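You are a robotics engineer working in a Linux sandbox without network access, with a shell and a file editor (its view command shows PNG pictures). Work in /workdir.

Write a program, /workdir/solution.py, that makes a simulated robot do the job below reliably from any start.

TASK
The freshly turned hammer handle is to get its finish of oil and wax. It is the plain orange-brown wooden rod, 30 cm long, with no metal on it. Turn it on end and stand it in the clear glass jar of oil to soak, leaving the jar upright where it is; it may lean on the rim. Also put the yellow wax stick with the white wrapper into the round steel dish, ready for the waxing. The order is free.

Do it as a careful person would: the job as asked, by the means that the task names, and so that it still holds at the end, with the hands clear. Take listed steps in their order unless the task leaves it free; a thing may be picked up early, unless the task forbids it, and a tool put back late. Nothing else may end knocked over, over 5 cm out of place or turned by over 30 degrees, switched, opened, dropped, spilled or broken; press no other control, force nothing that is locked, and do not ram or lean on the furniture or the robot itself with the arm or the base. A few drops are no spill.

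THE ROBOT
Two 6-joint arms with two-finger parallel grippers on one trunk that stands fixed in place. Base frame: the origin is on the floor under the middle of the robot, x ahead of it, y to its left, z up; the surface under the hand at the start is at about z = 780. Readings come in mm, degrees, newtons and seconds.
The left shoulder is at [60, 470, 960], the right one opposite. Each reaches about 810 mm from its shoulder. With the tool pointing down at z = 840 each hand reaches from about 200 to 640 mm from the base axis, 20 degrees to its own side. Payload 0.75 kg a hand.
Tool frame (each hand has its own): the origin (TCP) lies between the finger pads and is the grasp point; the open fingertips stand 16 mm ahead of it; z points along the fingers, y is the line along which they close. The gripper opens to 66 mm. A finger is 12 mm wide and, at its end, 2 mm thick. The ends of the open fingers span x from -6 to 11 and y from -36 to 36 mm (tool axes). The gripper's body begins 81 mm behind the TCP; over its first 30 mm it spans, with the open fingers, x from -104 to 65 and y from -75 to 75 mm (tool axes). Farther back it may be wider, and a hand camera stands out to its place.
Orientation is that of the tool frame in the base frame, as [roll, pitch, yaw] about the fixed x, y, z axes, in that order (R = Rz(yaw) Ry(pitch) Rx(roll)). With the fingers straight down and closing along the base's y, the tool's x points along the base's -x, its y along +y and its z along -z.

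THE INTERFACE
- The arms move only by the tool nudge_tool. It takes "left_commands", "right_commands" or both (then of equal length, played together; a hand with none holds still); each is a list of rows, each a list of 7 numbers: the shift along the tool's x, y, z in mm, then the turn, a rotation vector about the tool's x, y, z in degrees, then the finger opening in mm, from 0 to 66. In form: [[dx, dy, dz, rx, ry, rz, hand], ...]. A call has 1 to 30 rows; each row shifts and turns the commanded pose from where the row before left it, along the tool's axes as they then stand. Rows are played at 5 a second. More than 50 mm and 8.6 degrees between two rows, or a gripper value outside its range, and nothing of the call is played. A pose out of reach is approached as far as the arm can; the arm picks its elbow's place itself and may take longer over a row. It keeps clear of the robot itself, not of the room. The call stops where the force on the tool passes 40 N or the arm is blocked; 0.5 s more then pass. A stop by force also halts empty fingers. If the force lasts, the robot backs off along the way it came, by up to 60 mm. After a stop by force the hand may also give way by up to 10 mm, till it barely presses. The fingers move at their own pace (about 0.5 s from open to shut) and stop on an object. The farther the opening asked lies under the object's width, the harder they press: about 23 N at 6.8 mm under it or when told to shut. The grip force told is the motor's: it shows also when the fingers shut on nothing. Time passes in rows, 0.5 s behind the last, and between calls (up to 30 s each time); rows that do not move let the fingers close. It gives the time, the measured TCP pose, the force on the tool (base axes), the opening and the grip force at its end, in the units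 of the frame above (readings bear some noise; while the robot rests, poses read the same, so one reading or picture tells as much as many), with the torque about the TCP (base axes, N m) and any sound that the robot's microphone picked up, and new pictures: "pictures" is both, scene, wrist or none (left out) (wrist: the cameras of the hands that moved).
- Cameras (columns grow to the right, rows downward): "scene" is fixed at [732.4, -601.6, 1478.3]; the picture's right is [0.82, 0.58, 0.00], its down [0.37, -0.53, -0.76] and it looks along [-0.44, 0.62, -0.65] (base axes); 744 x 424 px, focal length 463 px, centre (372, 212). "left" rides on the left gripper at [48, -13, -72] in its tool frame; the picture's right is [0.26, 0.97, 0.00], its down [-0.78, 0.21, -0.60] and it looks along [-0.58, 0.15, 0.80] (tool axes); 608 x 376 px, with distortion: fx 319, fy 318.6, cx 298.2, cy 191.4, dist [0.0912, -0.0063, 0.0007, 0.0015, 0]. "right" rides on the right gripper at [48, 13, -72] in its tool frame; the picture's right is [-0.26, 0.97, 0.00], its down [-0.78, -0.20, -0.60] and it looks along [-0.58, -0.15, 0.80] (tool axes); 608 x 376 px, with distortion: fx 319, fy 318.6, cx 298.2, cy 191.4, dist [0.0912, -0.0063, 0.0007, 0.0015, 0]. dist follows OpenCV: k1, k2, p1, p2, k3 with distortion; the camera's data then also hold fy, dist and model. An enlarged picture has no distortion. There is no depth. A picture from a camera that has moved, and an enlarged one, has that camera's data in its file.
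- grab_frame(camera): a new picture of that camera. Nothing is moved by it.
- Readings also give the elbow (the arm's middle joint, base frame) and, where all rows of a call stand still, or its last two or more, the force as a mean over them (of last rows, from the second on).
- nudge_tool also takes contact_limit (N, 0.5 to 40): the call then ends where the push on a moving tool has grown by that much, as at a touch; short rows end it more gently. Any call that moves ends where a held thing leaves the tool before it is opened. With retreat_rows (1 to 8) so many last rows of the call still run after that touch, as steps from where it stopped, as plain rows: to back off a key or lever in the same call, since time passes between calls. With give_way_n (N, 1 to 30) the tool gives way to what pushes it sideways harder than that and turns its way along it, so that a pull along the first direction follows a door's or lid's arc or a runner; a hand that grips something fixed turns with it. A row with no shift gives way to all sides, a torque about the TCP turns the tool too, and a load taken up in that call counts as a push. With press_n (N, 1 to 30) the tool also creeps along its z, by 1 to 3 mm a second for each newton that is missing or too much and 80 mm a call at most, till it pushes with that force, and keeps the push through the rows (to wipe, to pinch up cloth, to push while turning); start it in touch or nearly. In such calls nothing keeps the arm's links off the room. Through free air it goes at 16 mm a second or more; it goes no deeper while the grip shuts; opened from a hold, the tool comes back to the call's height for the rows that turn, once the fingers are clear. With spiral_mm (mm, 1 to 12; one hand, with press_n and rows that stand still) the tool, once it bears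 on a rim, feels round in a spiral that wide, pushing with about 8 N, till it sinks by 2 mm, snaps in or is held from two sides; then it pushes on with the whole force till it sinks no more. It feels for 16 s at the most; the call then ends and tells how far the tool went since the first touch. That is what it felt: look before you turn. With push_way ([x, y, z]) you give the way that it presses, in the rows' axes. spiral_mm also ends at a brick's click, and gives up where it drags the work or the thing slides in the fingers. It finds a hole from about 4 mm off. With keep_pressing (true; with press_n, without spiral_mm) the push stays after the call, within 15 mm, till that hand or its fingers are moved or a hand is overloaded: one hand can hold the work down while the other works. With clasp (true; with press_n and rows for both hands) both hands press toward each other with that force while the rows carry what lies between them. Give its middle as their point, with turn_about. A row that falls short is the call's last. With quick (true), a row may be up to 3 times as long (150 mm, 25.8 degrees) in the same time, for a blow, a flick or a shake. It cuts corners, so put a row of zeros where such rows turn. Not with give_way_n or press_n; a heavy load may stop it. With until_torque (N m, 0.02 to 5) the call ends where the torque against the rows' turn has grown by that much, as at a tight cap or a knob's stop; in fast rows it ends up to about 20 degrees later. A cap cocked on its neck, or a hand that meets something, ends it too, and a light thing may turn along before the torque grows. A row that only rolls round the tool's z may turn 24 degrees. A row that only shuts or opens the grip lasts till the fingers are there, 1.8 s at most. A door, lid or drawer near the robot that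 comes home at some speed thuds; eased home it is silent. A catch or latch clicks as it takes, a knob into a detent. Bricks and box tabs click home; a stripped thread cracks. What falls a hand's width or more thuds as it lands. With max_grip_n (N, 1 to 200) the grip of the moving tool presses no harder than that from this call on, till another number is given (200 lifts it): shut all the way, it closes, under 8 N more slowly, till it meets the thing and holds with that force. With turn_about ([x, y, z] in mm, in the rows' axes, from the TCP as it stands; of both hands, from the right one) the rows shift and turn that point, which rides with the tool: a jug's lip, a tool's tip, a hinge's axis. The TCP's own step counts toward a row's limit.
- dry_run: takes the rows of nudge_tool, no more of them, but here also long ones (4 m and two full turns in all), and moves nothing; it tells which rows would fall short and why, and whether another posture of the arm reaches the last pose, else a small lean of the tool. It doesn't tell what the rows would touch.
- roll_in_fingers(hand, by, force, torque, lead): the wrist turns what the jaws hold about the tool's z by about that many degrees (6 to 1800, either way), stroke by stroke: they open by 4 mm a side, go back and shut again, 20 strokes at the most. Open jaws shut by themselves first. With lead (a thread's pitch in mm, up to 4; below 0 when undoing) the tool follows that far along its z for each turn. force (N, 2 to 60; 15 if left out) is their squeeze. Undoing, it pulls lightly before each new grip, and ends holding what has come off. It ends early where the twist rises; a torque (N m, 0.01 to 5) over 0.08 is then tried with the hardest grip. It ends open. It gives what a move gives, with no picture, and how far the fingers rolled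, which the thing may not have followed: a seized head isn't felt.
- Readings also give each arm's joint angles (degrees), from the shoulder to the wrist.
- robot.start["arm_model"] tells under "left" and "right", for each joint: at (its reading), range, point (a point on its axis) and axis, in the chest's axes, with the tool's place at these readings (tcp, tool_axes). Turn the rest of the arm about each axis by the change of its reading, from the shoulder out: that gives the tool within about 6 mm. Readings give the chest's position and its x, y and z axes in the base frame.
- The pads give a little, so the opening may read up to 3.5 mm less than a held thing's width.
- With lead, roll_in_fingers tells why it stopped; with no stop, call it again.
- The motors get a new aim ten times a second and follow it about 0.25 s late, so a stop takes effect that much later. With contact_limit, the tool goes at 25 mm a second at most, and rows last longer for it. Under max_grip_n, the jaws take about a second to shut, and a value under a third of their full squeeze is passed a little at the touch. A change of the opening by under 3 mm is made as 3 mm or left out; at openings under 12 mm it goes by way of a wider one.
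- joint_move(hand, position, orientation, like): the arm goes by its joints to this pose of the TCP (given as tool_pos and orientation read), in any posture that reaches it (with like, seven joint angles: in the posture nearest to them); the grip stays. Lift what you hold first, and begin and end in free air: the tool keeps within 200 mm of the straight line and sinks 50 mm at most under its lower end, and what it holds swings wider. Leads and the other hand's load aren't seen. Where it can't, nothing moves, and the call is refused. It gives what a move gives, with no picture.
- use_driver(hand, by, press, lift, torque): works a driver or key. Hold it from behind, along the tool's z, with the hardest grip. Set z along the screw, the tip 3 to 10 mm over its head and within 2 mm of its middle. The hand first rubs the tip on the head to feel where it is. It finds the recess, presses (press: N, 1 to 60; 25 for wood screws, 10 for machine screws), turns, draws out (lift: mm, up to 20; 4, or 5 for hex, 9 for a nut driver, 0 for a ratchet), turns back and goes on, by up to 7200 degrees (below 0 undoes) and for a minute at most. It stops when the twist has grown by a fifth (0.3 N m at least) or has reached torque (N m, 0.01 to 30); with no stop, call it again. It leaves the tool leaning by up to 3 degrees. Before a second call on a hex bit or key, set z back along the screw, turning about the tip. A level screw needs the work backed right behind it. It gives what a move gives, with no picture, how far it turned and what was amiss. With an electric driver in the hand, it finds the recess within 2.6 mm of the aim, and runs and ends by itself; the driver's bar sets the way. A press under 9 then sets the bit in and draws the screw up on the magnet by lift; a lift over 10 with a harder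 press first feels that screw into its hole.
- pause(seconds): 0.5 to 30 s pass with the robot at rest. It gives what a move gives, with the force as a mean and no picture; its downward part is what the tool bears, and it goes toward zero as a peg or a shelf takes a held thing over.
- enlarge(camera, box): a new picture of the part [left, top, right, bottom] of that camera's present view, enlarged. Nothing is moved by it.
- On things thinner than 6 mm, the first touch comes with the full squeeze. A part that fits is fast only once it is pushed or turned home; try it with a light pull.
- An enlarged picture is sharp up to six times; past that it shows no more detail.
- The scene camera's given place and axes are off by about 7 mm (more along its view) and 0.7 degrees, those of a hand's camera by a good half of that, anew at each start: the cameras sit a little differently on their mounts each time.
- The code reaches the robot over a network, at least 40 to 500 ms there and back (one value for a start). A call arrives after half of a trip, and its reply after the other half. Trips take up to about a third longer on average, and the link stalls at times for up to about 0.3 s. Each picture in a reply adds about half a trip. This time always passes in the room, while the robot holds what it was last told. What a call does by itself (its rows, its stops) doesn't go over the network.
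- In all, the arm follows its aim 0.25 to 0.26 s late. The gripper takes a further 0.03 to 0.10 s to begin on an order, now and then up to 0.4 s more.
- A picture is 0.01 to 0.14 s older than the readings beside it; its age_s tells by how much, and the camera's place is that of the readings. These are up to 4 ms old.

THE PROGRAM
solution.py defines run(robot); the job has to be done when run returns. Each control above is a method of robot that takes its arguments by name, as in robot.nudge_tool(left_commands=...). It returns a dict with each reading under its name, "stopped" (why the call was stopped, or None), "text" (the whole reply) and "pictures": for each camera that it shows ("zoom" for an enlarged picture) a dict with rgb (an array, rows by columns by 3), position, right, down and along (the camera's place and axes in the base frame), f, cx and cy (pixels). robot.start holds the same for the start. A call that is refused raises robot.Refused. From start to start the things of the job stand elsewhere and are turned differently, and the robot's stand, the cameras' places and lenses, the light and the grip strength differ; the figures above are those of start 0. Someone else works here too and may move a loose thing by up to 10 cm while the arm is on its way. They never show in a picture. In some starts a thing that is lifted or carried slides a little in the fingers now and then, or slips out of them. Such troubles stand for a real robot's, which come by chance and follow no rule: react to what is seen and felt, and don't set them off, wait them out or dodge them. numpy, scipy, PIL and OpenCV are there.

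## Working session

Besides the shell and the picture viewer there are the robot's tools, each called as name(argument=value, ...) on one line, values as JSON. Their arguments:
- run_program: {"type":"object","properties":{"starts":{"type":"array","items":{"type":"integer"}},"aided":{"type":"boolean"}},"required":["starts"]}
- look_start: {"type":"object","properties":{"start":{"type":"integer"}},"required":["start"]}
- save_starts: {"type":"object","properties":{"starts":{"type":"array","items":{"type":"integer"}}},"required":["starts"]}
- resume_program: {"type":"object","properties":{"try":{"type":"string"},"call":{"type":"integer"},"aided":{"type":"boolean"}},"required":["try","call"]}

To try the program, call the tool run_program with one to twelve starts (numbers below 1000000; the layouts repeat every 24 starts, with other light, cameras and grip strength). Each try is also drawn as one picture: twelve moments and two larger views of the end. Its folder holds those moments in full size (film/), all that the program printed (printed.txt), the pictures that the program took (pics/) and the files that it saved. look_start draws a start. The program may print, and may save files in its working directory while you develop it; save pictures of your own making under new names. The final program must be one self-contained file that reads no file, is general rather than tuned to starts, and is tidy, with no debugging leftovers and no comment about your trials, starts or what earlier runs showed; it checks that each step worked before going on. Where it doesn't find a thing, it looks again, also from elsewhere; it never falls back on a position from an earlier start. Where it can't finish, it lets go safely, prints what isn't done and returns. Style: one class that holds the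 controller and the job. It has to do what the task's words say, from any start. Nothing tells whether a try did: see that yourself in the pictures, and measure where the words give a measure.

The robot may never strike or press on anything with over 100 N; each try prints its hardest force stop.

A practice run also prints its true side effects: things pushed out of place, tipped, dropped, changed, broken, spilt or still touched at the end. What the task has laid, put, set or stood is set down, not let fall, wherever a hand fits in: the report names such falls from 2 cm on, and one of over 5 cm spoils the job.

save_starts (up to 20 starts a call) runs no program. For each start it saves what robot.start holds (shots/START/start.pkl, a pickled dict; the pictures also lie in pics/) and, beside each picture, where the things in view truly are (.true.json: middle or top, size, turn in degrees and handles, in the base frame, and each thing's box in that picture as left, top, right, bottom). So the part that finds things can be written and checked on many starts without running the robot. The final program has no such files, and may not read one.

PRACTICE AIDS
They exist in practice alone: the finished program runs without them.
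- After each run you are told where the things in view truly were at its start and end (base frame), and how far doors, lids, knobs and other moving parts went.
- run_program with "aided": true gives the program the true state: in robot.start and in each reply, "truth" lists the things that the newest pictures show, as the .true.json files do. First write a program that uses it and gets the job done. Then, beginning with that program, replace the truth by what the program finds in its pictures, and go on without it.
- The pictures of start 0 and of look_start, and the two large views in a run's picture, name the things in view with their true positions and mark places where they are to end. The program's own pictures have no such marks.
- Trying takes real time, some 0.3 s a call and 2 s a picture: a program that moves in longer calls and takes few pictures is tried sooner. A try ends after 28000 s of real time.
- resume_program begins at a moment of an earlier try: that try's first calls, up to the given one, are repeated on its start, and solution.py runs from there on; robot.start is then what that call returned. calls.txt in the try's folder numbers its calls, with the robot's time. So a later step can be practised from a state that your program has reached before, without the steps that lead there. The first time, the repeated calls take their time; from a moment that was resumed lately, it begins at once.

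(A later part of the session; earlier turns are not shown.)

```bash
cd /workdir/dev && cat wrap.py replay.py ed.py build.sh t2.py t3.py; ls; ls ../runs
```

```text
# ---- development wrapper
import copy, pickle, time, traceback
np.set_printoptions(precision=1, suppress=True, linewidth=200)
TRUE = {'hammer handle': 'handle', 'wax stick': 'wax', 'jar of finishing oil': 'jar', 'steel oil dish': 'dish'}
LOG = open('log.txt', 'w')
def log(*a): print(*a, file=LOG, flush=True)
class Spy:
    def __init__(self, robot):
        self.r = robot; self.start = robot.start; self.Refused = robot.Refused; self.n = 0; self.pics = []; self.truth = {}; self.last = robot.start
    def __getattr__(self, name):
        def call(**k):
            try: r = getattr(self.r, name)(**k)
            except self.Refused as e:
                log('   refused', name, str(e)[:200]); raise
            self.n += 1
            if name == 'enlarge':
                p = dict(r['pictures']['zoom']); p['rgb'] = cv2.imencode('.png', p['rgb'])[1]; self.pics.append(p)
                for t in r.get('truth') or []:
                    if t['name'] in TRUE: self.truth[TRUE[t['name']]] = t
            else:
                self.last = r
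                if r['stopped']: log(f'   #{self.n} stopped:', r['stopped'][:90])
                if 'sound' in r: log(f'   #{self.n} sound', r['sound'])
            return r
        return call
class Debug(FinishingJob):
    records = []; fits = []; count = 0
    def refine(self, view, shape, guess, play, reach=5.0):
        fit = super().refine(view, shape, guess, play, reach); self.fits.append((shape, view.pose.copy(), fit)); return fit
    def traced(self, method, *a):
        state = copy.deepcopy({k: v for k, v in self.__dict__.items() if k not in ('robot', 'overview')})
        self.robot.pics = []; self.fits.clear(); self.robot.truth = {}
        out = None
        try:
            out = getattr(super(), method)(*a); return out
        finally:
            a = tuple(None if isinstance(x, SimpleNamespace) else x for x in a); self.records.append((method, a, state, self.robot.pics, self.robot.truth)); k = len(self.records) - 1
            names = {id(s): n for n, s in SHAPES.items()}
            log(f'[{k}] #{self.robot.n} {method}{a} -> {out}:', ' '.join(f'{f.view.camera[0]}:{names.get(id(s), "f")[0]} {f.score:.2f}/{f.seen:.2f}' for s, _, f in self.fits))
            ims = {}
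            for s, P, f in self.fits:
                v = copy.copy(f.view); v.pose = P
                if id(f.view) not in ims:
                    im = v.rgb[..., ::-1].copy(); im[v.clear == 0] = im[v.clear == 0] // 2 + np.uint8([50, 0, 0]); ims[id(f.view)] = im
                for u in self.project(v, place(f.pose, self.outline(v, s, f.pose, 4.0)[0]))[0]:
                    if abs(u).max() < 5000: cv2.circle(ims[id(f.view)], (int(u[0] * 4), int(u[1] * 4)), 4, (255, 255, 0) if f.score > .45 else (0, 0, 255), -1, 16, 2)
            for j, im in enumerate(ims.values()): cv2.imwrite(f'd{k:02d}_{j}.jpg', im)
            if method == 'look':
                log('      bias', *[f'{h[0]} {a_.shift} {np.degrees(Rotation.from_matrix(a_.twist).as_rotvec())}' for h, a_ in self.arms.items()])
                if self.load:
                    n = self.load.name; v = STICKS[n].vessel; T = self.robot.truth; X = self.things[n]
                    log('      held', self.load.held[:3, 3], 'axis', self.load.held[:3, 0] * 100, 'rel', X[:3, 3] - self.things[v][:3, 3], 'dir', X[:3, 0] * 100,
                        *(['TRUE', np.array(T[n]['centre']) - [*T[v]['centre'][:2], TABLE], T[n]['tilt'], T[n]['yaw']] if n in T and v in T else []))
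    def look(self, *a): return self.traced('look', *a)
    def calibrate(self, *a): return self.traced('calibrate', *a)
    def refresh(self): return self.traced('refresh') if not self.inner else super().refresh()
    inner = False
    def find(self, name, insist=True, whole=None):
        out = self.traced('find', name, insist, whole)
        if name in self.things: log('      at', self.things[name][:3, 3], self.things[name][:3, 0] * 100, name in self.done)
    def choose_grasp(self, name):
        t = time.time(); h, g, f = super().choose_grasp(name); z = g[:3, 2]
        log(f'GRASP {name} {h} at {g[0,3]:.0f} tilt {np.degrees(np.arcsin(z[0])):.0f} lean {np.degrees(np.arctan2(z[1],-z[2])):.0f} x{np.sign(g[0,0])} flip {f} {time.time()-t:.1f}s'); return h, g, f
    def push(self, hand, shift, spin=np.zeros(3), step=15.0, **o):
        a = self.arms[hand].reading; r = super().push(hand, shift, spin, step, **o); d, w = offset(a, self.arms[hand].reading)
        log(f'   #{self.robot.n} push {hand[0]} {shift} {np.degrees(spin)} got {d} {np.degrees(w)} F {np.array(self.robot.last[hand+"_ft_force"])} gap {self.arms[hand].gap} z {self.tool(hand)[2,3]:.1f}'); return r
    def swing(self, hand, joints):
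        r = super().swing(hand, joints); log(f'   #{self.robot.n} swing {hand[0]} {joints} -> {self.arms[hand].joints - joints} at {self.tool(hand)[:3,3]} gap {self.arms[hand].gap} t {self.robot.last["clock"]}'); return r
    def set_fingers(self, hand, opening):
        super().set_fingers(hand, opening); log(f'   #{self.robot.n} fingers {hand[0]} {opening} -> {self.arms[hand].gap} {self.robot.last[hand+"_grasp_force"]}')
    def attempt(self, step, *a):
        def logged(*b):
            try: return step(*b)
            except Exception as e:
                log('SETBACK', repr(e)); raise
        return super().attempt(logged, *a)
    def put(self): log('PUT'); return super().put()
    def lay_down(self, *a): log('LAY', a); return super().lay_down(*a)
    def set_down(self, *a): log('SET DOWN'); return super().set_down(*a)
def run(robot):
    J = Debug(Spy(robot)); t = time.time(); c = time.process_time()
    try: J.run()
    except Exception: log(traceback.format_exc()); print(traceback.format_exc()[-700:])
    log('END', J.robot.last['clock'], 'calls', J.robot.n, 'real', round(time.time() - t), 'cpu', round(time.process_time() - c))
    pickle.dump(J.records, open('records.pkl', 'wb'))
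import sys,pickle,copy,glob,time,numpy as np,cv2
from core import *
import core
from tile import tile
np.set_printoptions(precision=2,suppress=True,linewidth=200)
class Fake:
    Refused=KeyError
    def __init__(s,pics): s.pics=list(pics)
    def enlarge(s,**k):
        p=dict(s.pics.pop(0)); p['rgb']=cv2.imdecode(p['rgb'],1); return {'pictures':{'zoom':p}}
def restore(rec,cls=FinishingJob):
    J=cls.__new__(cls); J.__dict__.update(copy.deepcopy(rec[2])); J.robot=Fake(rec[3]); J.overview=None; return J
def records(run): return pickle.load(open(f'/workdir/runs/{run}/records.pkl','rb'))
def runs(pat): return sorted(p.split('/')[-2] for p in glob.glob(f'/workdir/runs/{pat}/records.pkl'))
def overlay(J,v,shape,X,im=None,col=(255,255,0)):
    im=v.rgb[...,::-1].copy() if im is None else im
    for u in J.project(v,place(X,J.outline(v,shape,X,4.0)[0]))[0]:
        if abs(u).max()<5000: cv2.circle(im,(int(u[0]*4),int(u[1]*4)),4,col,-1,16,2)
    return im
class Ed:
    def __init__(s,f='core.py'): s.f=f; s.s=open(f).read()
    def rep(s,a,b,n=1):
        assert s.s.count(a)==n,(a,s.s.count(a)); s.s=s.s.replace(a,b)
    def between(s,a,b,new):
        assert s.s.count(a)==1,(a,s.s.count(a)); i=s.s.index(a); j=s.s.index(b,i+1); s.s=s.s[:i]+new+s.s[j:]
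    def save(s): open(s.f,'w').write(s.s)
#!/bin/bash
cd /workdir/dev
if [ "$1" = final ]; then cp core.py ../solution.py; else cat core.py wrap.py > ../solution.py; fi
python3 -c "import ast;ast.parse(open('/workdir/solution.py').read())"
from replay import *
def data(pat):
    D=[]
    for run in runs(pat):
        R=records(run)
        for k,rec in enumerate(R[:-1]):
            if rec[0]=='find' and len(rec[3])>=1 and rec[1][0] in R[k+1][2]['things'] and rec[1][0] not in R[k+1][2]['done'] and R[k+1][2]['doubt'][rec[1][0]]<5:
                D.append((rec,rec[1][0],R[k+1][2]['things'][rec[1][0]],run,k))
    return D
def fit(J,v,n,g):
    gs=[moved(g,spin=UP*np.radians(a)) for a in (range(-8,9,2) if n in STICKS else [0])]
    return J.refine(v,SHAPES[n],J.search(v,SHAPES[n],gs,disc(UP,16,2.),2.)[0],ON_TABLE)
def stats(D,false=True):
    T={n:[] for n in SHAPES}; F={n:[] for n in SHAPES}
    for i,(rec,n,X,run,k) in enumerate(D):
        J=restore(rec); J.robot.pics=J.robot.pics[-1:]; v=J.view('scene',{n:X})
        T[n].append(fit(J,v,n,X).score)
        if false and k<6:
            allthings=records(run)[7][2]['things']
            for m in SHAPES:
                for g in J.scan(v,m)[:3]:
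                    f=fit(J,v,m,g)
                    if norm(f.pose[:2,3]-allthings[m][:2,3])>25 and f.seen>.4: F[m].append((round(f.score,2),round(f.seen,2),round(norm(f.pose[:2,3]-allthings[m][:2,3]))))
    for n in SHAPES: print(n,'true',np.sort(T[n])[:5],np.mean(T[n]).round(2),'false',[tuple(map(float,x)) for x in sorted(F[n])[-4:]])
if __name__=='__main__': stats(data(sys.argv[1]))
from t2 import *
def inner(J,v,n,X):
    f,c=SHAPES[n][0]; P=c.mean(0)+(c-c.mean(0))*np.array([.3,.55,.8])[:,None,None]; uv=J.project(v,place(X,P.reshape(-1,3)))[0]
    ok=J.sample(v.clear[...,None],uv,0,0)>0
    m=v.maps[...,f] if n!='jar' else v.maps[...,BLACK]*(1-v.maps[...,GREY])
    return J.sample(m[...,None],uv,0,0)[ok].mean() if ok.any() else 0
D=data('00[67]*')
T={n:[] for n in SHAPES}; F={n:[] for n in SHAPES}
for i,(rec,n,X,run,k) in enumerate(D):
    J=restore(rec); J.robot.pics=J.robot.pics[-1:]; v=J.view('scene',{n:X}); f=fit(J,v,n,X)
    T[n].append((f.score,inner(J,v,n,f.pose)))
    if k<6:
        A=records(run)[7][2]['things']
        for m in SHAPES:
            for g in J.scan(v,m)[:3]:
                f=fit(J,v,m,g)
                if norm(f.pose[:2,3]-A[m][:2,3])>40 and f.seen>.4: F[m].append((f.score,inner(J,v,m,f.pose),f.seen))
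for n in SHAPES: print(n,'true',np.sort(T[n],0)[:5].T.tolist().__repr__() and np.sort(T[n],0)[:6].T,'\n false\n',np.array(sorted(F[n])[-10:]).T)
build.sh
camerr.py
col.py
core.py
ed.py
kin.py
lay.py
m0.png
m1.png
m2.png
m3.png
mont.py
prof.py
replay.py
t.py
t1.py
t2.py
t3.py
tf.py
th.py
tile.py
tplan.py
tplan2.py
tz.py
v.png
v2.png
vis.py
wrap.py
003_start0
004_start1
004_start12
004_start13
004_start16
004_start17
004_start21
004_start23
004_start29
004_start6
004_start7
005_start12
005_start3
005_start7
006_start22
007_start0
007_start1
007_start2
007_start3
007_start5
007_start9
```

```bash
cd /workdir/dev && sed -n 1000,1200p core.py
```

```text
        if camera in SIDE:
            view.pose = lens.pose
        self.add_features(view)
        self.mask_arms(view, depth)
        return view

    def add_features(self, view):
        """Maps of how each pixel differs from the bench's wood, whatever the light."""
        red, yellow, light = self.hues(view.rgb)
        red, yellow = red - self.wood[view.camera][0], yellow - self.wood[view.camera][1]
        wood = (abs(red) < 0.08) & (abs(yellow) < 0.17)
        if wood.mean() > 0.05:
            red, yellow, light = (hue - np.median(hue[wood]) for hue in (red, yellow, light))
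        else:
            light = light - np.percentile(light, 75)
        view.maps = np.dstack([ramp(red, 0.04, 0.28) * ramp(light, -1.8, -1.3),
                               ramp(red + 0.3 * yellow, -0.02, 0.13) * ramp(light, -1.5, -1.1),
                               ramp(-red - yellow, 0.2, 0.48) * ramp(light, -1.1, -0.5),
                               ramp(-red - yellow, 0.2, 0.5),
                               -4 * light,
                               ramp(-light, 0.3, 1.0)]).astype(np.float32)
        view.bare = np.float32((abs(red) < 0.08) & (abs(yellow) < 0.17) & (light > -0.8))

    def mask_arms(self, view, depth):
        """Mark the pixels that the robot's own parts cover, as far as they lie before a depth."""
        view.clear = np.ones(view.rgb.shape[:2], np.uint8)
        for hand, arm in self.arms.items():
            if hand == view.camera:
                for _, finger in self.finger_shape(arm.gap, 66, 0.3):
                    hull = cv2.convexHull(np.int32(self.project(view, place(self.tool(hand), finger))[0]))
                    cv2.fillConvexPoly(view.clear, hull, 0)
                    cv2.polylines(view.clear, [hull], True, 0, int(view.f / 40))
                continue
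            balls, radii = self.arm_balls(hand, arm.joints, arm.gap)
            for pixel, distance, radius in zip(*self.project(view, balls), radii):
                if radius < distance < depth + 10:
                    cv2.circle(view.clear, np.int32(pixel), int((radius + 3) * view.f / distance), 0, -1)

    @staticmethod
    def finger_shape(gap, length, flare):
        tip = np.array([[x, gap / 2 + y, 16] for x in (-2.1, 7.4) for y in (0, 1.6)])
        root = tip + length * np.array([[x, y, -1] for x in (-0.18, 0.33) for y in (0, flare)])
        return [(BLACK, np.vstack([tip, root]) * [1, side, 1]) for side in (1, -1)]

    @staticmethod
    def project(view, points):
        local = (points - view.pose[:3, 3].astype(points.dtype)) @ view.pose[:3, :3].astype(points.dtype)
        depth = np.maximum(local[..., 2], 1.0)
        return local[..., :2] * (view.f / depth)[..., None] + view.centre, depth

    @staticmethod
    def sample(maps, pixels, features, outside):
        height, width = maps.shape[:2]
        column, row = np.moveaxis(np.int32(np.floor(pixels + 0.5)), -1, 0)
        inside = (column >= 0) & (column < width) & (row >= 0) & (row < height)
        return np.where(inside, maps[row * inside, column * inside, features], outside)

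    def outline(self, view, shape, thing, step):
        """Points along a shape's outline in a picture, their outward normals and their features."""
        eye, parts = (inv(thing) @ view.pose)[:3, 3], []
        for feature, cloud in shape:
            pixels, depth = self.project(view, place(thing, cloud))
            if depth.min() > 12:
                hull = cv2.convexHull(np.float32(pixels), returnPoints=False)[:, 0]
                edges = np.roll(pixels[hull], -1, 0) - pixels[hull]
                parts.append(SimpleNamespace(feature=feature, ring=cloud[hull], pixels=pixels[hull],
                                             normals=unit(edges[:, ::-1] * [1, -1] + 1e-9),
                                             distance=norm(cloud.mean(0) - eye)))
        opaque = shape[-1][0] != DARKER      # a vessel's inner outline shows within its outer one
        points, normals, features = [np.zeros((0, 3))], [np.zeros((0, 2))], [np.zeros(0, int)]
        for part in parts:
            sides = np.roll(part.ring, -1, 0) - part.ring
            lengths = norm(sides, axis=1)
            ends = np.cumsum(lengths)
            stations = np.arange(step / 2, ends[-1], step)
            side = np.searchsorted(ends, stations)
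            line = part.ring[side] + sides[side] * (1 - (ends[side] - stations) / lengths[side])[:, None]
            pixels, depth = self.project(view, place(thing, line))
            beyond = pixels + part.normals[side] * (view.f / depth)[:, None]
            shown = np.ones(len(line), bool)
            for other in parts:
                if opaque and other is not part and (other.feature == part.feature or other.distance < part.distance):
                    shown &= ((beyond[:, None] - other.pixels) * other.normals).sum(-1).max(1) > 0
            points.append(line[shown])
            normals.append(part.normals[side][shown])
            features.append(np.full(shown.sum(), part.feature))
        return np.vstack(points), np.vstack(normals), np.concatenate(features)

    def search(self, view, shape, guesses, shifts, step, count=1):
        """Of all guesses with all shifts, those whose outline has the most contrast across it."""
        scale = view.f / max(self.project(view, guesses[0][:3, 3])[1], 60)
        maps = cv2.GaussianBlur(view.maps, (0, 0), max(0.4, 0.35 * step * scale))
        maps[view.clear == 0] = np.nan
        scores = np.zeros((len(guesses), len(shifts)))
        for guess, score in zip(guesses, scores):
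            points, normals, features = self.outline(view, shape, guess, 6.0)
            if len(points) >= 8:
                pixels, depth = self.project(view, np.float32(place(guess, points)) + np.float32(shifts)[:, None])
                across = np.float32(normals) * (0.9 * step * view.f / np.maximum(depth, 30))[..., None]
                contrast = np.clip(self.sample(maps, pixels - across, features, np.nan)
                                   - self.sample(maps, pixels + across, features, np.nan), -0.4, 1)
                score[:] = np.nansum(contrast, 1) / np.maximum(np.isfinite(contrast).sum(1), 0.6 * len(points))
        found = []
        for _ in range(count):
            guess, shift = np.unravel_index(scores.argmax(), scores.shape)
            found.append(moved(guesses[guess], shifts[shift]))
            scores[:, norm(shifts - shifts[shift], axis=1) < 40] = -1
        return found

    def match(self, view, shape, thing, reach):
        """Pair outline points with the edges within reach, and tell what share has one right there."""
        points, normals, features = self.outline(view, shape, thing, 3.0)
        pixels, depth = self.project(view, place(thing, points))
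        fit = SimpleNamespace(view=view, pose=thing, points=points[:0], score=0.0, seen=0.0)
        if len(points) < 8:
            return fit
        scale = view.f / np.maximum(depth, 30)
        width, span = max(1.2, 0.5 * np.median(scale)), max(2.5, reach * np.median(scale))
        offsets = np.arange(-span, span + 0.01, 0.5)

        def across(image, shift):
            at = np.float32(pixels[:, None] + normals[:, None] * (offsets + shift)[:, None])
            return cv2.remap(image, at[..., 0], at[..., 1], cv2.INTER_LINEAR)

        clear = (across(view.clear, -width) & across(view.clear, width)).all(1) & (depth > 20)
        steps = np.zeros((len(points), len(offsets)), np.float32)
        for feature in set(features):
            image = np.ascontiguousarray(view.maps[..., feature])
            contrast = sum(across(image, -k * width) - across(image, k * width) for k in (0.5, 1, 1.5)) / 3
            steps[features == feature] = contrast[features == feature]
        peaks = np.zeros_like(steps)
        peaks[:, 1:-1] = steps[:, 1:-1] * ((steps[:, 1:-1] >= steps[:, :-2]) & (steps[:, 1:-1] > steps[:, 2:]))
        best = (np.tanh(peaks) * (1 - 0.5 * (offsets / span) ** 2)).argmax(1)
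        strength = ramp(peaks[np.arange(len(points)), best], 0.12, 0.45) * clear
        found = np.flatnonzero(strength)
        before, peak, after = (steps[found, best[found] + k] for k in (-1, 0, 1))
        gaps = offsets[best[found]] + 0.25 * (before - after) / (before - 2 * peak + after - 1e-9)
        fit.points, fit.normals, fit.weights = points[found], normals[found], strength[found]
        fit.pixels = pixels[found] + fit.normals * gaps[:, None]
        fit.seen = clear.mean()
        votes = ramp(steps[:, abs(offsets) <= max(1.5, np.median(scale))].max(1), 0.12, 0.45)
        fit.score = votes[clear].sum() / max(clear.sum(), 0.4 * len(points))
        return fit

    def refine(self, view, shape, guess, play, reach=5.0):
        """Draw a shape's outline onto the edges in one picture."""
        poses = {'thing': guess}
        for reach in (reach, 0.7 * reach, 3, 2, 1.5):
            self.adjust([('thing', self.match(view, shape, poses['thing'], reach))], poses,
                        {'thing': (guess, play)}, max(0.6, reach / 3))
        return self.match(view, shape, poses['thing'], 1.5)

    def adjust(self, sightings, poses, priors, noise):
        """Robust least squares: move things and hands until outlines lie on their matched edges."""
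        slots = {key: slice(6 * k, 6 * k + 6) for k, key in enumerate(priors)}
        firmness = block_diag(*[guess[:3, :3] / spread ** 2 @ guess[:3, :3].T for guess, play in priors.values()
                                for spread in (play[:3], np.radians(play[3:]))])

        def follow_hands():
            for _, fit in sightings:
                if fit.view.camera in priors:
                    fit.view.pose = poses[fit.view.camera] @ self.arms[fit.view.camera].mount

        for _ in range(3):
            follow_hands()
            normal, pull = firmness.copy(), firmness @ np.ravel([offset(poses[key], priors[key][0]) for key in priors])
            for name, fit in sightings:
                if not len(fit.points):
                    continue
                view, points = fit.view, place(poses[name], fit.points)
                pixels, depth = self.project(view, points)
                errors = ((fit.pixels - pixels) * fit.normals).sum(1) * depth / view.f
                ways = np.c_[fit.normals, ((view.centre - pixels) * fit.normals).sum(1) / view.f] @ view.pose[:3, :3].T
                spread = np.maximum(noise, 0.6 * depth / view.f)
                weights = fit.weights / (spread ** 2 + errors ** 2) * min(1, 30 / len(errors))
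                slopes = np.zeros((len(errors), len(pull)))
                for key, sign in ((name, 1), (view.camera, -1)):
                    if key in priors:
                        slopes[:, slots[key]] = sign * np.c_[ways, np.cross(points - poses[key][:3, 3], ways)]
                normal += slopes.T @ (slopes * weights[:, None])
                pull += slopes.T @ (weights * errors)
            change = np.linalg.solve(normal, pull)
            for key, slot in slots.items():
                poses[key] = moved(poses[key], *change[slot].reshape(2, 3))
        follow_hands()


def run(robot):
    FinishingJob(robot).run()
```

```bash
cd /workdir && cat runs/007_start3/log.txt | cut -c1-230
```

```text
[0] #1 calibrate('left',) -> None: l:f 0.85/0.58
[1] #2 calibrate('right',) -> None: r:f 0.91/0.54
[2] #4 find('jar', True, None) -> None: s:j 0.79/1.00
      at [567.4  95.  780. ] [100.   -0.7   0. ] False
[3] #5 find('dish', True, None) -> None: s:d 0.75/1.00
      at [319.2 128.7 780. ] [100.    2.6   0. ] False
[4] #6 find('wax', False, None) -> None: s:w 0.69/1.00
      at [574.7 -39.6 791. ] [64.5 76.4  0. ] False
[5] #7 find('handle', False, None) -> None: s:h 0.56/1.00
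      at [ 382.3 -158.1  796.3] [ -2. 100.   0.] False
[6] #8 look(['jar', 'dish', 'wax', 'handle'], ['left'], 54) -> False: l:j 0.56/1.00 l:d 0.73/1.00 l:w 0.25/0.77 l:h 0.99/0.44
      bias l [-8.   6.3  1.4] [-1.4 -1.  -4.9] r [0. 0. 0.] [0. 0. 0.]
[7] #9 look(['jar', 'dish', 'wax', 'handle'], ['right'], 54) -> False: r:j 0.32/0.45 r:d 0.54/0.44 r:w 0.43/1.00 r:h 0.89/0.86
      bias l [-8.   6.3  1.4] [-1.4 -1.  -4.9] r [-6.   5.6  0.7] [ 0.5 -0.7 -1.6]
GRASP wax right at -20 tilt 30 lean 0 x1.0 flip 0 1.4s
   #10 swing l [ 24.7 -25.2 107.3   1.3  98.9  -5. ] -> [ 0.5  1.6 -0.5 -0.2 -0.   0.3] at [ 254.2  377.2 1096.2] gap 65.9 t 10.5
   #11 fingers r 44 -> 44.1 0.0
   #12 swing r [ 36.5  34.2  68.5   9.4  40.7 163.1] -> [ 0.1  0.3  0.1 -0.1  0.1 -0.5] at [546.6 -72.7 946.6] gap 44.1 t 14.4
[8] #16 refresh() -> False: s:d 0.80/0.66 s:w 0.69/0.72 s:h 0.58/0.83
   #17 push r [ -3.5  -3.9 -72.7] [-3.4  5.4 -1.1] got [ -4.1  -5.  -74.6] [-3.5  5.6 -1.3] F [-9.1 -6.6  1.9] gap 44.1 z 872.0
[9] #18 look(['wax'], ['right'], 37.5) -> True: r:w 0.90/0.76
      bias l [-8.   6.3  1.4] [-1.4 -1.  -4.9] r [-6.6 13.4 -4.7] [ 1.3 -0.9 -1.5]
   #19 push r [  5.   -2.5 -32.7] [-0. -0. -0.] got [  4.1   0.3 -31.8] [0.1 0.1 0.1] F [3.  4.  5.9] gap 44.1 z 834.8
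   #20 push r [ 0.9 -2.8  0. ] [-0. -0. -0.] got [ 1.5 -3.5 -1.9] [-0.1  0.  -0.1] F [5.3 4.7 4.3] gap 44.1 z 832.9
[10] #21 look(['wax'], ['right'], 16.5) -> True: r:w 0.90/0.68
      bias l [-8.   6.3  1.4] [-1.4 -1.  -4.9] r [-8.  14.6 -3.9] [ 1.5 -1.5 -1.8]
   #22 stopped: stopped in row 3 (right hand): the force on the tool changed by as much as was asked; the 
   #22 push r [ 15.8  16.7 -34.8] [ 0. -0. -0.] got [  6.1   4.8 -30.7] [-0.7  1.  -0.1] F [14.6 10.6 -4.6] gap 44.1 z 803.0
   #23 stopped: stopped in row 3 (right hand): the force on the tool changed by as much as was asked; the 
   #23 push r [ 9.7 11.9 -4.1] [ 0.9 -2.4 -0.4] got [7.8 9.  8.9] [ 1.4 -2.5 -0.4] F [9.8 7.7 0.5] gap 44.1 z 811.9
SETBACK RuntimeError('the right hand stays 13 mm short of its goal')
   #24 push r [-16.9 -18.4  62. ] [-0.  0. -0.] got [-20.2 -20.1  46.7] [-0.6  1.1 -0. ] F [17.3 14.  -5.3] gap 44.1 z 858.6
   #25 push r [ 3.3  1.7 15.3] [ 0. -0.  0.] got [ 0.1  0.1 10.7] [-0.6  0.6  0.2] F [-3.1 -2.  -8.2] gap 44.1 z 869.3
   #26 swing r [ 19.6 -26.2 107.1   1.4 100.8  -3.3] -> [ 0.3  1.4 -0.4  0.  -0.1  0.2] at [ 253.7 -377.5 1096.6] gap 44.1 t 31.9
[11] #28 find('jar', True, None) -> None: s:j 0.79/1.00
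      at [567.4  95.2 780. ] [100.   -0.4   0. ] False
[12] #29 find('dish', True, None) -> None: s:d 0.73/1.00
      at [319.1 128.8 780. ] [99.9  4.7  0. ] False
[13] #30 find('wax', False, None) -> None: s:w 0.69/1.00
      at [574.7 -39.6 791. ] [64.5 76.4  0. ] False
[14] #31 find('handle', False, None) -> None: s:h 0.56/1.00
      at [ 382.4 -158.1  796.3] [ -2.1 100.    0. ] False
GRASP wax right at -20 tilt 20 lean -12 x1.0 flip 1 1.4s
   #31 fingers r 44 -> 44.1 0.1
   #32 swing r [ 42.6  39.1  55.9 168.  -55.3  -2.5] -> [ 0.2  0.5  0.7 -0.1  0.1 -0.1] at [538.7 -52.1 945.2] gap 44.1 t 40.2
[15] #36 refresh() -> False: s:w 0.68/1.00 s:h 0.55/1.00
   #37 push r [ -0.8  -2.5 -67.5] [-3.9  4.3 -0.1] got [ -1.6  -2.9 -65.9] [-3.6  4.3 -0.1] F [-17.7 -15.3  -0.4] gap 44.1 z 879.3
[16] #38 look(['wax'], ['right'], 37.5) -> True: r:w 0.83/0.83
      bias l [-8.   6.3  1.4] [-1.4 -1.  -4.9] r [ 2.  15.8  0.1] [ 2.7 -1.7 -1.7]
   #39 push r [ -4.   -7.1 -44.8] [-0.8 -1.3 -0.3] got [ -1.3  -6.9 -39.9] [-0.4 -1.4 -0.7] F [3.8 4.5 5.4] gap 44.1 z 843.4
   #40 push r [-2.7 -0.2  0. ] [-0.  0.  0.] got [-2.7 -2.  -5.7] [-0.3  0.3 -0.1] F [7.3 6.  3.4] gap 44.1 z 837.7
[17] #41 look(['wax'], ['right'], 16.5) -> True: r:w 0.81/0.65
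      bias l [-8.   6.3  1.4] [-1.4 -1.  -4.9] r [-2.7 17.3  0.7] [ 2.1 -1.4 -2.6]
   #42 stopped: stopped in row 2 (right hand): the force on the tool changed by as much as was asked; the 
   #42 push r [ 21.1   8.2 -34. ] [ 0.  0. -0.] got [ -0.6  -0.4 -11.9] [-0.7  0.8  0.1] F [14.2 13.4 -2.2] gap 44.1 z 826.4
   #43 stopped: stopped in row 2 (right hand): the force on the tool changed by as much as was asked; the 
   #43 push r [ 21.7   8.6 -22.1] [ 0. -0. -0.] got [ 1.8  1.  -4.4] [-0.2  0.1  0.1] F [16.  14.  -2.5] gap 44.1 z 822.0
SETBACK RuntimeError('the right hand stays 28 mm short of its goal')
   #44 push r [-1.8  6.  55.8] [ 0. -0. -0.] got [-5.5  2.1 42. ] [-0.9  0.9 -0.3] F [-2.4 -2.6 -8. ] gap 44.1 z 864.0
   #45 swing r [ 18.8 -27.5 108.9   2.  100.2  -3.2] -> [ 0.   1.2 -0.3  0.3 -0.2 -0.4] at [ 253.5 -377.7 1096.8] gap 44.1 t 56.7
[18] #47 find('jar', True, None) -> None: s:j 0.78/1.00
      at [567.4  95.  780. ] [100.   -1.3   0. ] False
[19] #48 find('dish', True, None) -> None: s:d 0.73/1.00
      at [319.1 128.7 780. ] [99.9  4.9  0. ] False
[20] #49 find('wax', False, None) -> None: s:w 0.68/1.00
      at [574.7 -39.5 791. ] [64.5 76.4  0. ] False
[21] #50 find('handle', False, None) -> None: s:h 0.55/1.00
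      at [ 382.4 -158.   796.3] [ -2.1 100.    0. ] False
GRASP wax right at -20 tilt 20 lean -12 x-1.0 flip 0 1.5s
   #50 fingers r 44 -> 44.1 0.0
   #51 swing r [41.4 33.4 65.9 -7.9 54.  -4.6] -> [-0.1  0.4  0.7  0.1  0.6  0.1] at [519.9 -75.7 943.1] gap 44.1 t 62.3
[22] #55 refresh() -> False: s:w 0.68/1.00 s:h 0.55/1.00
   #56 push r [ -0.5  -0.1 -63.5] [-3.6  3.9  0.4] got [  1.2   1.1 -63.6] [-3.4  3.7  0.8] F [-18.3 -16.3  -1.5] gap 44.1 z 879.5
[23] #57 look(['wax'], ['right'], 37.5) -> True: r:w 0.53/1.00
      bias l [-8.   6.3  1.4] [-1.4 -1.  -4.9] r [-8.2 13.1 -3.9] [ 1.5 -0.1 -3.1]
   #58 push r [ 33.3  25.  -34.4] [ 0. -0. -0.] got [ 30.3  24.9 -35.3] [ 0.1  0.  -0.2] F [-22.4 -19.5   0.7] gap 44.1 z 839.6
   #59 push r [3.  0.1 0. ] [ 0. -0. -0.] got [3.4 0.2 0.2] [0. 0. 0.] F [-23.4 -20.3  -0.6] gap 44.1 z 839.8
[24] #60 look(['wax'], ['right'], 16.5) -> True: r:w 0.68/0.89
      bias l [-8.   6.3  1.4] [-1.4 -1.  -4.9] r [-9.5 11.8  4. ] [-1.2  3.2 -0.3]
   #61 push r [ 11.4   2.3 -41.6] [ 0.4 -5.8  1.8] got [ 14.    2.8 -36.6] [ 0.5 -6.1  1.9] F [0.6 0.2 5.2] gap 44.1 z 811.1
   #62 push r [-2.6 -0.5 -5. ] [-0.  0. -0.] got [-0.6 -0.3 -3.2] [ 0.1 -0.3  0. ] F [14.6 12.3  9.9] gap 43.5 z 807.9
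   #63 push r [-2.  -0.2 -1.8] [-0.  0. -0.] got [-0.1  0.   0. ] [ 0.1 -0.3  0. ] F [14.9 12.1 10.3] gap 43.5 z 807.9
   #64 push r [-1.9 -0.2 -1.8] [-0.  0. -0.] got [-0.3 -0.1  0.1] [ 0.3 -0.3 -0.1] F [16.9 13.7  9. ] gap 43.3 z 808.0
   #65 fingers r 0 -> 24.3 25.0
   #66 push r [-8.6  6.9 53.3] [-0.  0. -0.] got [-17.3  -0.1  15.9] [-2.1  2.9 -0.2] F [ 6.5  5.4 -9.1] gap 24.1 z 822.5
   #67 push r [ 8.7  7.  37.4] [ 0. -0.  0.] got [10.7 10.5 51.8] [ 0.8 -0.9  0.1] F [-13.5 -13.   -4.9] gap 24.1 z 874.3
   #68 push r [ -2.   -3.5 -14.4] [ 0. -0.  0.] got [ -2.8  -1.6 -15.7] [-0.1  0.3  0.3] F [18.8 17.8 -1.3] gap 24.1 z 858.6
PUT
[25] #74 find('handle', True, None) -> None: s:h 0.47/0.91 s:h 0.52/0.91
      at [ 382.8 -158.8  796.3] [ -2. 100.   0.] False
[26] #74 refresh() -> False: s:h 0.47/0.91 s:h 0.52/0.91
LAY (np.float64(32.972703138017216),)
   #75 swing r [ 42.5  39.1  68.6  -1.9  51.4 -21. ] -> [-0.   3.1 -0.2 -0.5  0.2  0.6] at [488.4 -66.  850.7] gap 24.1 t 95.8
   #76 swing r [ 55.4  22.2  98.4  21.1  37.1 -48.8] -> [-0.2  2.7 -0.4 -0.2  0.5  0. ] at [302.  -20.3 866.3] gap 24.1 t 97.3
SET DOWN
   #77 push r [ -2.1   0.3 -30. ] [-0.  0. -0.] got [ -0.7   3.2 -10. ] [ 1.9 -1.2  0. ] F [3.7 3.4 5.1] gap 24.1 z 856.3
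   #78 push r [ -1.9  -3.8 -20.7] [-0.  0. -0.] got [ -3.7  -4.5 -20.5] [-0.   0.1  0. ] F [2.6 3.2 5.2] gap 24.1 z 835.8
   #79 stopped: stopped in row 12 (right hand): the force on the tool changed by as much as was asked; the
   #79 push r [ -0.   -0.  -44.4] [0. 0. 0.] got [  1.5   2.9 -30.2] [ 0.7 -0.2 -0.5] F [-0.2  0.9 -1.6] gap 24.1 z 805.6
   #80 fingers r 44 -> 44.1 0.0
   #81 push r [ -2.3 -36.   82.4] [0. 0. 0.] got [ -2.6 -34.1  74.8] [-0.5  0.4  0.1] F [ 9.5 13.1 -5.6] gap 44.1 z 880.0
   #82 swing r [ 22.4 -29.2 110.7  -1.1  95.2  -2.4] -> [ 0.1  1.2 -0.2  0.3 -0.3 -0.5] at [ 253.4 -377.3 1096.5] gap 44.1 t 110.6
[27] #84 find('jar', True, None) -> None: s:j 0.78/1.00
      at [567.4  95.1 780. ] [100.   -2.7   0. ] False
[28] #85 find('dish', True, None) -> None: s:d 0.73/1.00
      at [319.1 128.8 780. ] [99.9  4.7  0. ] False
[29] #86 find('wax', False, None) -> None: s:w 0.82/1.00
      at [295.9   1.3 791. ] [ -1.7 100.    0. ] False
[30] #87 find('handle', False, None) -> None: s:h 0.56/1.00
      at [ 382.4 -158.   796.3] [ -2. 100.   0.] False
GRASP wax left at 0 tilt -10 lean 0 x1.0 flip 0 2.0s
   #88 fingers l 44 -> 44.1 0.1
   #89 swing l [ 59.4  24.5  80.6   6.4  60.9 -37.5] -> [-0.1  0.1  1.1 -0.2  0.2  0.4] at [296.9  27.2 931.9] gap 44.1 t 118.6
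[31] #93 refresh() -> False: s:j 0.77/1.00 s:d 0.73/0.81 s:h 0.54/1.00 s:w 0.83/1.00
   #94 push l [ -1.4  -0.3 -55.8] [ 4.9  2.9 -0.5] got [ -0.7  -0.8 -54.8] [ 4.6  2.8 -1.1] F [-7.4 12.5  1.7] gap 44.1 z 877.1
[32] #95 look(['wax'], ['left'], 37.5) -> True: l:w 0.93/0.91
      bias l [-11.   13.7  -4. ] [-1.4 -1.5 -3.7] r [-9.5 11.8  4. ] [-1.2  3.2 -0.3]
   #96 push l [  2.8 -31.9 -35.6] [0.9 0.4 1.9] got [  3.1 -33.  -36.1] [0.9 0.1 2. ] F [-11.1  20.4  -0.1] gap 44.1 z 835.6
[33] #97 look(['wax'], ['left'], 16.5) -> True: l:w 0.91/0.71
      bias l [-11.9  13.4  -2.5] [-1.3 -1.4 -3.7] r [-9.5 11.8  4. ] [-1.2  3.2 -0.3]
   #98 push l [  0.7   0.4 -36. ] [-0.  0. -0.] got [  1.2  -2.8 -32.1] [-0.4 -0.2  0.1] F [ 1.8 -4.2  5.8] gap 44.1 z 805.0
   #99 push l [-0.5  3.2 -3.9] [ 0.  0. -0.] got [-1.7  3.1 -5.5] [ 0.2  0.1 -0.1] F [ 2.2 -6.   3.8] gap 44.1 z 799.5
   #100 fingers l 0 -> 23.9 24.8
   #101 push l [ 1.3 -0.2 56.9] [ 0.  0. -0.] got [-2.6  7.1 29.1] [ 2.6  1.7 -0.2] F [-1.   1.6 -9.5] gap 23.9 z 828.3
   #102 push l [ 3.9 -7.3 27.8] [-0. -0.  0.] got [  5.3 -10.   29.9] [-0.2 -0.1  0.1] F [-2.3  4.1 -8.9] gap 23.9 z 858.2
PUT
[34] #105 refresh() -> False: s:j 0.78/1.00 s:h 0.53/1.00
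   #106 fingers r 66.0 -> 65.9 0.0
   #107 swing r [ 68.2 -28.1 122.5 -24.8  80.8  57.9] -> [-0.3  0.1 -0.2  0.5  0.3 -0.6] at [ 211.7 -277.4 1052.6] gap 65.9 t 138.6
   #108 swing r [ 90.8   0.3 116.9 -44.   40.8  72.1] -> [-0.   0.1  0.7  0.   0.5  0.4] at [136.2 -42.4 968.1] gap 65.9 t 140.3
   #109 swing l [ 61.   32.9  66.6   2.1  76.3 -40.4] -> [-0.1  2.9 -0.1  0.1 -0.5  0.3] at [296.2  22.3 902.5] gap 23.9 t 141.9
   #110 swing l [ 59.7  32.2  73.9 -16.7  90.6 -46.1] -> [ 0.   2.9 -0.4  0.6 -0.1  0.2] at [319.3 129.2 891.3] gap 23.9 t 143.2
[35] #113 look(['wax', 'dish'], ['scene', 'right', 'left'], 60) -> True: s:w 0.31/0.53 s:d 0.62/0.64 r:w 0.33/0.69 r:d 0.60/1.00 l:w 0.91/0.39 l:d 0.47/0.59
      bias l [-7.2 15.1  1.1] [-1.9 -0.4 -3.8] r [-6.5 16.6  2.8] [ 0.6 -0.3 -2.8]
      held [-2.   0.8 14. ] axis [ 99.2  -1.7 -12.6] rel [  6.4   6.8 101.3] dir [19.8 82.9 52.3] TRUE [  5.   8. 107.] 34 76.0
   #114 push l [-4.4  0.7  1.4] [ 2.6 -0.  -1.1] got [-3.4  4.9  4.4] [ 2.6 -0.4 -1.2] F [-0.6  2.6 -6.9] gap 23.9 z 899.3
   #115 push l [-1.2 -4.3  0. ] [-0.  0.  0.] got [-1.7 -4.4  4.1] [-0.3 -0.3 -0.4] F [-6.2 11.1 -5.8] gap 23.9 z 903.4
[36] #118 look(['wax', 'dish'], ['scene', 'right', 'left'], 60) -> True: s:w 0.22/0.68 s:d 0.57/0.74 r:w 0.32/0.69 r:d 0.60/1.00 l:w 0.93/0.40 l:d 0.45/0.57
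      bias l [-8.4 13.3  1.1] [-1.8 -0.5 -4. ] r [-6.7 16.6  0.6] [ 0.8 -0.6 -2.9]
      held [-2.2  1.  14.3] axis [ 99.2  -1.8 -12.5] rel [  0.5   5.6 109.6] dir [21.2 80.4 55.6] TRUE [ -1.   7. 115.] 36 75.0
   #119 push l [  1.3   2.6 -42.7] [0. 0. 0.] got [  2.   -2.9 -29.6] [-1.4 -0.7 -0.1] F [ 1.3 -3.9  5.8] gap 23.9 z 873.8
   #120 push l [ -1.3   6.8 -13.8] [0. 0. 0.] got [ -1.7   8.3 -16. ] [0.3 0.2 0. ] F [ 2.5 -7.2  4.8] gap 23.9 z 857.8
[37] #123 look(['wax', 'dish'], ['scene', 'right', 'left'], 24) -> True: s:w 0.39/0.45 s:d 0.71/0.44 r:w 0.38/0.58 r:d 0.58/0.91 l:w 1.00/0.40 l:d 0.72/0.54
      bias l [-9.4 12.   0.2] [-1.8 -0.4 -4.2] r [-7.3 16.4  0.6] [ 1.2 -0.6 -3.6]
      held [ 0.6  0.6 10.4] axis [ 98.9  -0.2 -14.9] rel [-0.5 11.8 67.7] dir [21.5 79.7 56.4] TRUE [-1. 13. 69.] 35 75.0
SET DOWN
   #124 stopped: stopped in row 11 (left hand): the force on the tool changed by as much as was asked; the 
   #124 push l [ -0.   -0.  -40.4] [0. 0. 0.] got [  0.6   0.7 -28.2] [-0.1 -0.3  0. ] F [-4.9  9.9 -1.7] gap 24.1 z 828.7
   #125 fingers l 44 -> 44.1 0.1
   #126 push l [-12.9 -37.   81. ] [0. 0. 0.] got [-13.  -35.4  71.6] [0.9 0.4 0.2] F [-2.9  7.3 -7.9] gap 44.1 z 900.5
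   #127 swing l [ 25.5 -24.9 106.8   1.8  98.5  -3.4] -> [ 0.1  1.4 -0.2 -0.1 -0.3 -0.4] at [ 253.6  378.4 1095.5] gap 44.1 t 166.6
   #128 swing r [ 19.4 -27.2 108.6   1.2  99.3  -1.9] -> [ 0.2  1.3  0.7 -0.2 -0.2  0.2] at [ 251.2 -379.4 1091.3] gap 65.9 t 168.9
[38] #130 find('jar', True, None) -> None: s:j 0.77/1.00
      at [567.4  95.  780. ] [100.  -1.   0.] False
[39] #131 find('dish', True, None) -> None: s:d 0.58/1.00
      at [319.2 127.8 780. ] [98.3 18.3  0. ] False
[40] #132 find('wax', True, None) -> None: s:w 0.84/1.00
      at [318.8 140.1 818.4] [22.4 82.7 51.5] True
[41] #133 find('handle', False, None) -> None: s:h 0.54/1.00
      at [ 382.4 -158.   796.3] [ -2.1 100.    0. ] False
GRASP handle right at -15 tilt -10 lean 0 x1.0 flip 0 0.9s
   #134 fingers r 58 -> 58.0 0.0
   #135 swing r [ 46.3  21.4  85.7  -7.9  71.9 141.4] -> [-0.3  0.3  0.7  0.3  0.2 -0.4] at [ 384.  -146.3  926. ] gap 58.0 t 176.5
[42] #138 refresh() -> False: s:j 0.79/1.00 s:h 0.59/0.67
   #139 push r [  0.3  -1.9 -49.9] [-4.3  3.8 -0.3] got [ -0.9  -1.  -51.8] [-4.2  3.6 -0.2] F [-11.2 -11.5   0.9] gap 58.0 z 874.2
[43] #140 look(['handle'], ['right'], 37.5) -> True: r:h 0.97/0.56
      bias l [-9.4 12.   0.2] [-1.8 -0.4 -4.2] r [-4.5  9.8 -5. ] [ 0.8 -3.  -2.6]
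   #141 push r [ -1.2 -18.8 -32.5] [2.4 0.7 0.9] got [  1.  -15.2 -30.9] [2.4 0.5 0.6] F [3.4 3.7 4. ] gap 58.0 z 837.7
   #142 push r [-2.2 -3.6  0. ] [0. 0. 0.] got [-2.9 -4.6 -4.5] [-0.4  0.5 -0.1] F [8.2 7.9 0.5] gap 58.0 z 833.2
[44] #143 look(['handle'], ['right'], 16.5) -> True: r:h 0.99/0.65
      bias l [-9.4 12.   0.2] [-1.8 -0.4 -4.2] r [-6.2 11.6 -3.8] [ 0.7 -3.  -2.7]
   #144 push r [  2.4  -1.9 -33.3] [ 0. -0.  0.] got [  3.6  -0.7 -23.6] [ 0.9 -0.7  0.1] F [2.5 3.7 5.1] gap 58.0 z 810.8
   #145 push r [-1.2 -1.2 -9.7] [-0.  0.  0.] got [ -0.7  -0.6 -10.6] [0.  0.1 0.1] F [3.4 2.7 6.4] gap 58.0 z 800.2
   #146 fingers r 0 -> 23.9 24.9
   #147 push r [-0.1  0.3 57.6] [-0.  0.  0.] got [-5.8 -5.9 38.4] [-2.   2.  -0.1] F [ -1.8  -1.9 -10.1] gap 23.9 z 836.9
   #148 push r [ 5.7  6.2 19.2] [ 0. -0.  0.] got [ 6.9  6.6 18.1] [0. 0. 0.] F [ -1.7  -2.  -10.7] gap 23.9 z 855.0
PUT
[45] #150 refresh() -> False: s:j 0.77/1.00 s:d 0.64/0.64
   #151 fingers l 66.0 -> 65.9 0.0
   #152 swing l [40.1  6.2 90.3 -0.1 56.9 -0.5] -> [-0.2  0.1  0.9  0.1  0.4 -0.4] at [ 414.5  177.5 1031.7] gap 65.9 t 196.4
   #153 swing r [ 41.7  26.7  77.7 -18.4  21.7 107. ] -> [ 0.2  1.5  0.7  0.2  1.  -0.2] at [544.7 -50.9 983.9] gap 23.9 t 198.8
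   refused joint_move it found no way there; nothing moved
   #153 swing r [ 42.3  46.7  50.3 -49.6 -24.4  51.6] -> [ -0.4 -18.5  28.1  31.4  47.1  55.2] at [544.7 -50.9 983.9] gap 23.9 t 198.8
   refused joint_move it found no way there; nothing moved
   #153 swing r [ 42.3  46.7  50.3 -49.6 -24.4  51.6] -> [ -0.4 -18.5  28.1  31.4  47.1  55.2] at [544.7 -50.9 983.9] gap 23.9 t 198.8
   #154 swing r [ 42.   30.4  74.  -22.7  14.3  98.6] -> [-0.2  0.4  1.   1.   0.6 -0.4] at [ 563.   -28.2 1003.5] gap 23.9 t 200.8
   refused joint_move it found no way there; nothing moved
   #154 swing r [ 42.3  46.7  50.3 -49.6 -24.4  51.6] -> [ -0.5 -15.9  24.7  27.9  39.3  46.6] at [ 563.   -28.2 1003.5] gap 23.9 t 200.8
   refused joint_move it found no way there; nothing moved
   #154 swing r [ 42.3  46.7  50.3 -49.6 -24.4  51.6] -> [ -0.5 -15.9  24.7  27.9  39.3  46.6] at [ 563.   -28.2 1003.5] gap 23.9 t 200.8
   #155 swing r [ 44.2  37.   63.7 -35.8 -11.7  76.1] -> [-0.1  0.6  1.  -0.1  0.5  0.4] at [ 556.3   59.7 1083.2] gap 23.9 t 203.2
   #156 swing r [ 42.3  46.7  50.3 -49.6 -24.4  51.6] -> [ 0.1  0.5  1.  -0.6  0.6  1.1] at [ 562.5   90.5 1095.3] gap 23.9 t 204.5
[46] #158 look(['handle', 'jar'], ['scene', 'left'], 60) -> True: s:h 0.99/0.44 s:j 0.53/0.79 l:h 0.85/0.53 l:j 0.63/1.00
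      bias l [-8.5 11.9  0.4] [-1.5 -0.1 -4.8] r [-6.2 11.6 -3.8] [ 0.7 -3.  -2.7]
      held [21.2  6.  12. ] axis [ 97.5   0.1 -22.1] rel [ -2.5   9.8 297. ] dir [ -3.   -4.2 -99.9] TRUE [ -6.  10. 299.] 3 74.0
   #159 push r [  2.  -10.6 -12.8] [ 2.4 -1.7  0.1] got [  2.7 -10.  -10.3] [ 2.5 -2.7 -0.1] F [6.5 7.3 4. ] gap 23.9 z 1085.0
   #160 push r [-3.5 -0.9  0. ] [-0.  0.  0.] got [ -0.9  -1.2 -13.3] [-0.6  0.8 -0.2] F [13.7 13.   0. ] gap 23.9 z 1071.7
   #161 push r [-0.3  2.  10.9] [0. 0. 0.] got [0.2 1.5 3. ] [-0.4  0.5  0.1] F [-3.9 -4.6 -4.7] gap 23.9 z 1074.7
   #162 push r [0.9 1.6 8. ] [ 0. -0.  0.] got [ 1.3  1.8 12.4] [ 0.1 -0.3  0.1] F [-11.7 -12.5  -4.4] gap 23.9 z 1087.1
[47] #164 look(['handle', 'jar'], ['scene', 'left'], 60) -> True: s:h 0.99/0.44 s:j 0.45/0.56 l:h 0.84/0.54 l:j 0.66/1.00
      bias l [-6.6 10.7  0.1] [-1.6  0.5 -5.1] r [-6.2 11.6 -3.8] [ 0.7 -3.  -2.7]
      held [22.3  7.3 12.1] axis [ 97.5   0.8 -22.2] rel [  0.9   2.4 288.9] dir [  -0.7   -1.  -100. ] TRUE [ -3.   3. 291.] 1 75.0
   #165 push r [  0.2  -1.  -43.9] [ 0. -0.  0.] got [ -2.7  -2.7 -22. ] [ 1.2 -1.3 -0.2] F [4.2 3.8 6. ] gap 23.9 z 1065.1
   #166 push r [ -0.9  -1.7 -22.3] [-0.  0.  0.] got [ -0.7  -0.2 -22.2] [-0.1  0.1  0. ] F [4.3 4.4 5.1] gap 23.9 z 1042.9
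[48] #168 look(['handle', 'jar'], ['scene', 'left'], 24) -> True: s:h 0.99/0.44 s:j 0.30/0.43 l:h 0.84/0.67 l:j 0.65/1.00
      bias l [-8.  12.1 -0.9] [-1.6  0.1 -5. ] r [-6.2 11.6 -3.8] [ 0.7 -3.  -2.7]
      held [23.9  9.5 11.9] axis [ 97.4   0.9 -22.6] rel [ -4.3   1.  243.6] dir [   1.1    0.6 -100. ] TRUE [ -7.   1. 246.] 1 75.0
SET DOWN
   #169 push r [  2.6  -1.9 -30. ] [-0.  0.  0.] got [ -0.3  -1.1 -31.3] [-0.1  0.1  0.3] F [1.8 3.  3.9] gap 23.9 z 1011.6
   #170 stopped: stopped in row 2 (right hand): the force on the tool changed by as much as was asked; the 
   #170 push r [ 3.2 -0.6  0. ] [-0.  0.  0.] got [ 2.2 -1.8 -6. ] [-0.4  0.4 -0.1] F [ 4.3  3.4 -1.7] gap 23.9 z 1005.6
   #171 stopped: stopped in row 2 (right hand): the force on the tool changed by as much as was asked; the 
   #171 push r [2.2 2.4 0. ] [0. 0. 0.] got [1.  0.8 3.6] [ 0.1  0.1 -0.1] F [10.   9.4  1.5] gap 23.9 z 1009.2
   #172 push r [  1.4   1.1 -30. ] [-0.  0.  0.] got [  0.3  -0.2 -24.2] [ 0.  -0.2  0.1] F [-6.8 -7.   4.4] gap 23.9 z 985.0
   #173 push r [ 0.5  1.2 -9.6] [-0.  0.  0.] got [  0.4   0.7 -14.2] [-0.3  0.3 -0.1] F [-18.2 -16.4   5.7] gap 23.9 z 970.8
   #174 push r [ -0.   -0.  -32.3] [0. 0. 0.] got [  1.2   1.1 -20.5] [ 1.1 -0.6  0.1] F [-15.1 -14.8   7.7] gap 23.9 z 950.3
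   #175 push r [ -0.   -0.  -12.2] [0. 0. 0.] got [ 0.9  0.3 -0.4] [ 1.1 -0.6  0.1] F [-14.3 -14.7  13.3] gap 23.9 z 949.9
   #176 push r [ -0.   -0.  -12.3] [0. 0. 0.] got [ 1.2  1.1 -0.2] [ 1.1 -0.8 -0.1] F [-6.4 -7.  13.9] gap 23.9 z 949.7
   #177 stopped: stopped in row 5 (right hand): the force on the tool changed by as much as was asked; the 
   #177 push r [ -0.   -0.  -12.7] [0. 0. 0.] got [0.1 0.3 0.1] [ 0.7 -0.7  0.1] F [12.5 11.7 -3.8] gap 23.9 z 949.8
   #178 fingers r 58 -> 58.0 0.1
   #179 push r [-42.6 -74.5 -27.1] [0. 0. 0.] got [-42.8 -72.8 -42.9] [-0.9  1.1  0.2] F [ 14.5  12.6 -11.1] gap 58.0 z 906.8
   #180 push r [ 0.2 -1.7 15.8] [ 0. -0. -0.] got [ 0.7 -2.7 17.5] [ 0.3 -0.4 -0.1] F [ 13.3  11.  -12.1] gap 58.0 z 924.3
   #181 swing l [ 25.8 -25.3 107.    1.6  98.3  -4. ] -> [ 0.4  1.5 -0.4 -0.3 -0.1  0.2] at [ 254.3  377.7 1095.7] gap 65.9 t 248.7
   #182 swing r [ 21.3 -25.4 106.5   0.6 102.   -1. ] -> [ 0.   1.3 -0.2 -0.  -0.4 -0. ] at [ 254.  -378.2 1095.7] gap 58.0 t 252.9
[49] #184 find('jar', True, None) -> None: s:j 0.63/1.00
      at [567.6  96.8 780. ] [100.    1.7   0. ] False
[50] #185 find('dish', True, None) -> None: s:d 0.61/1.00
      at [319.2 128.8 780. ] [98.4 17.8  0. ] False
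[51] #186 find('wax', True, None) -> None: s:w 0.82/1.00
      at [319.2 137.3 820.9] [21.6 85.3 47.5] True
[52] #187 find('handle', True, None) -> None: s:h 0.75/1.00
      at [566.4  95.  937.7] [ -0.1   4.8 -99.9] True
END 252.9 calls 187 real 374 cpu 47
```

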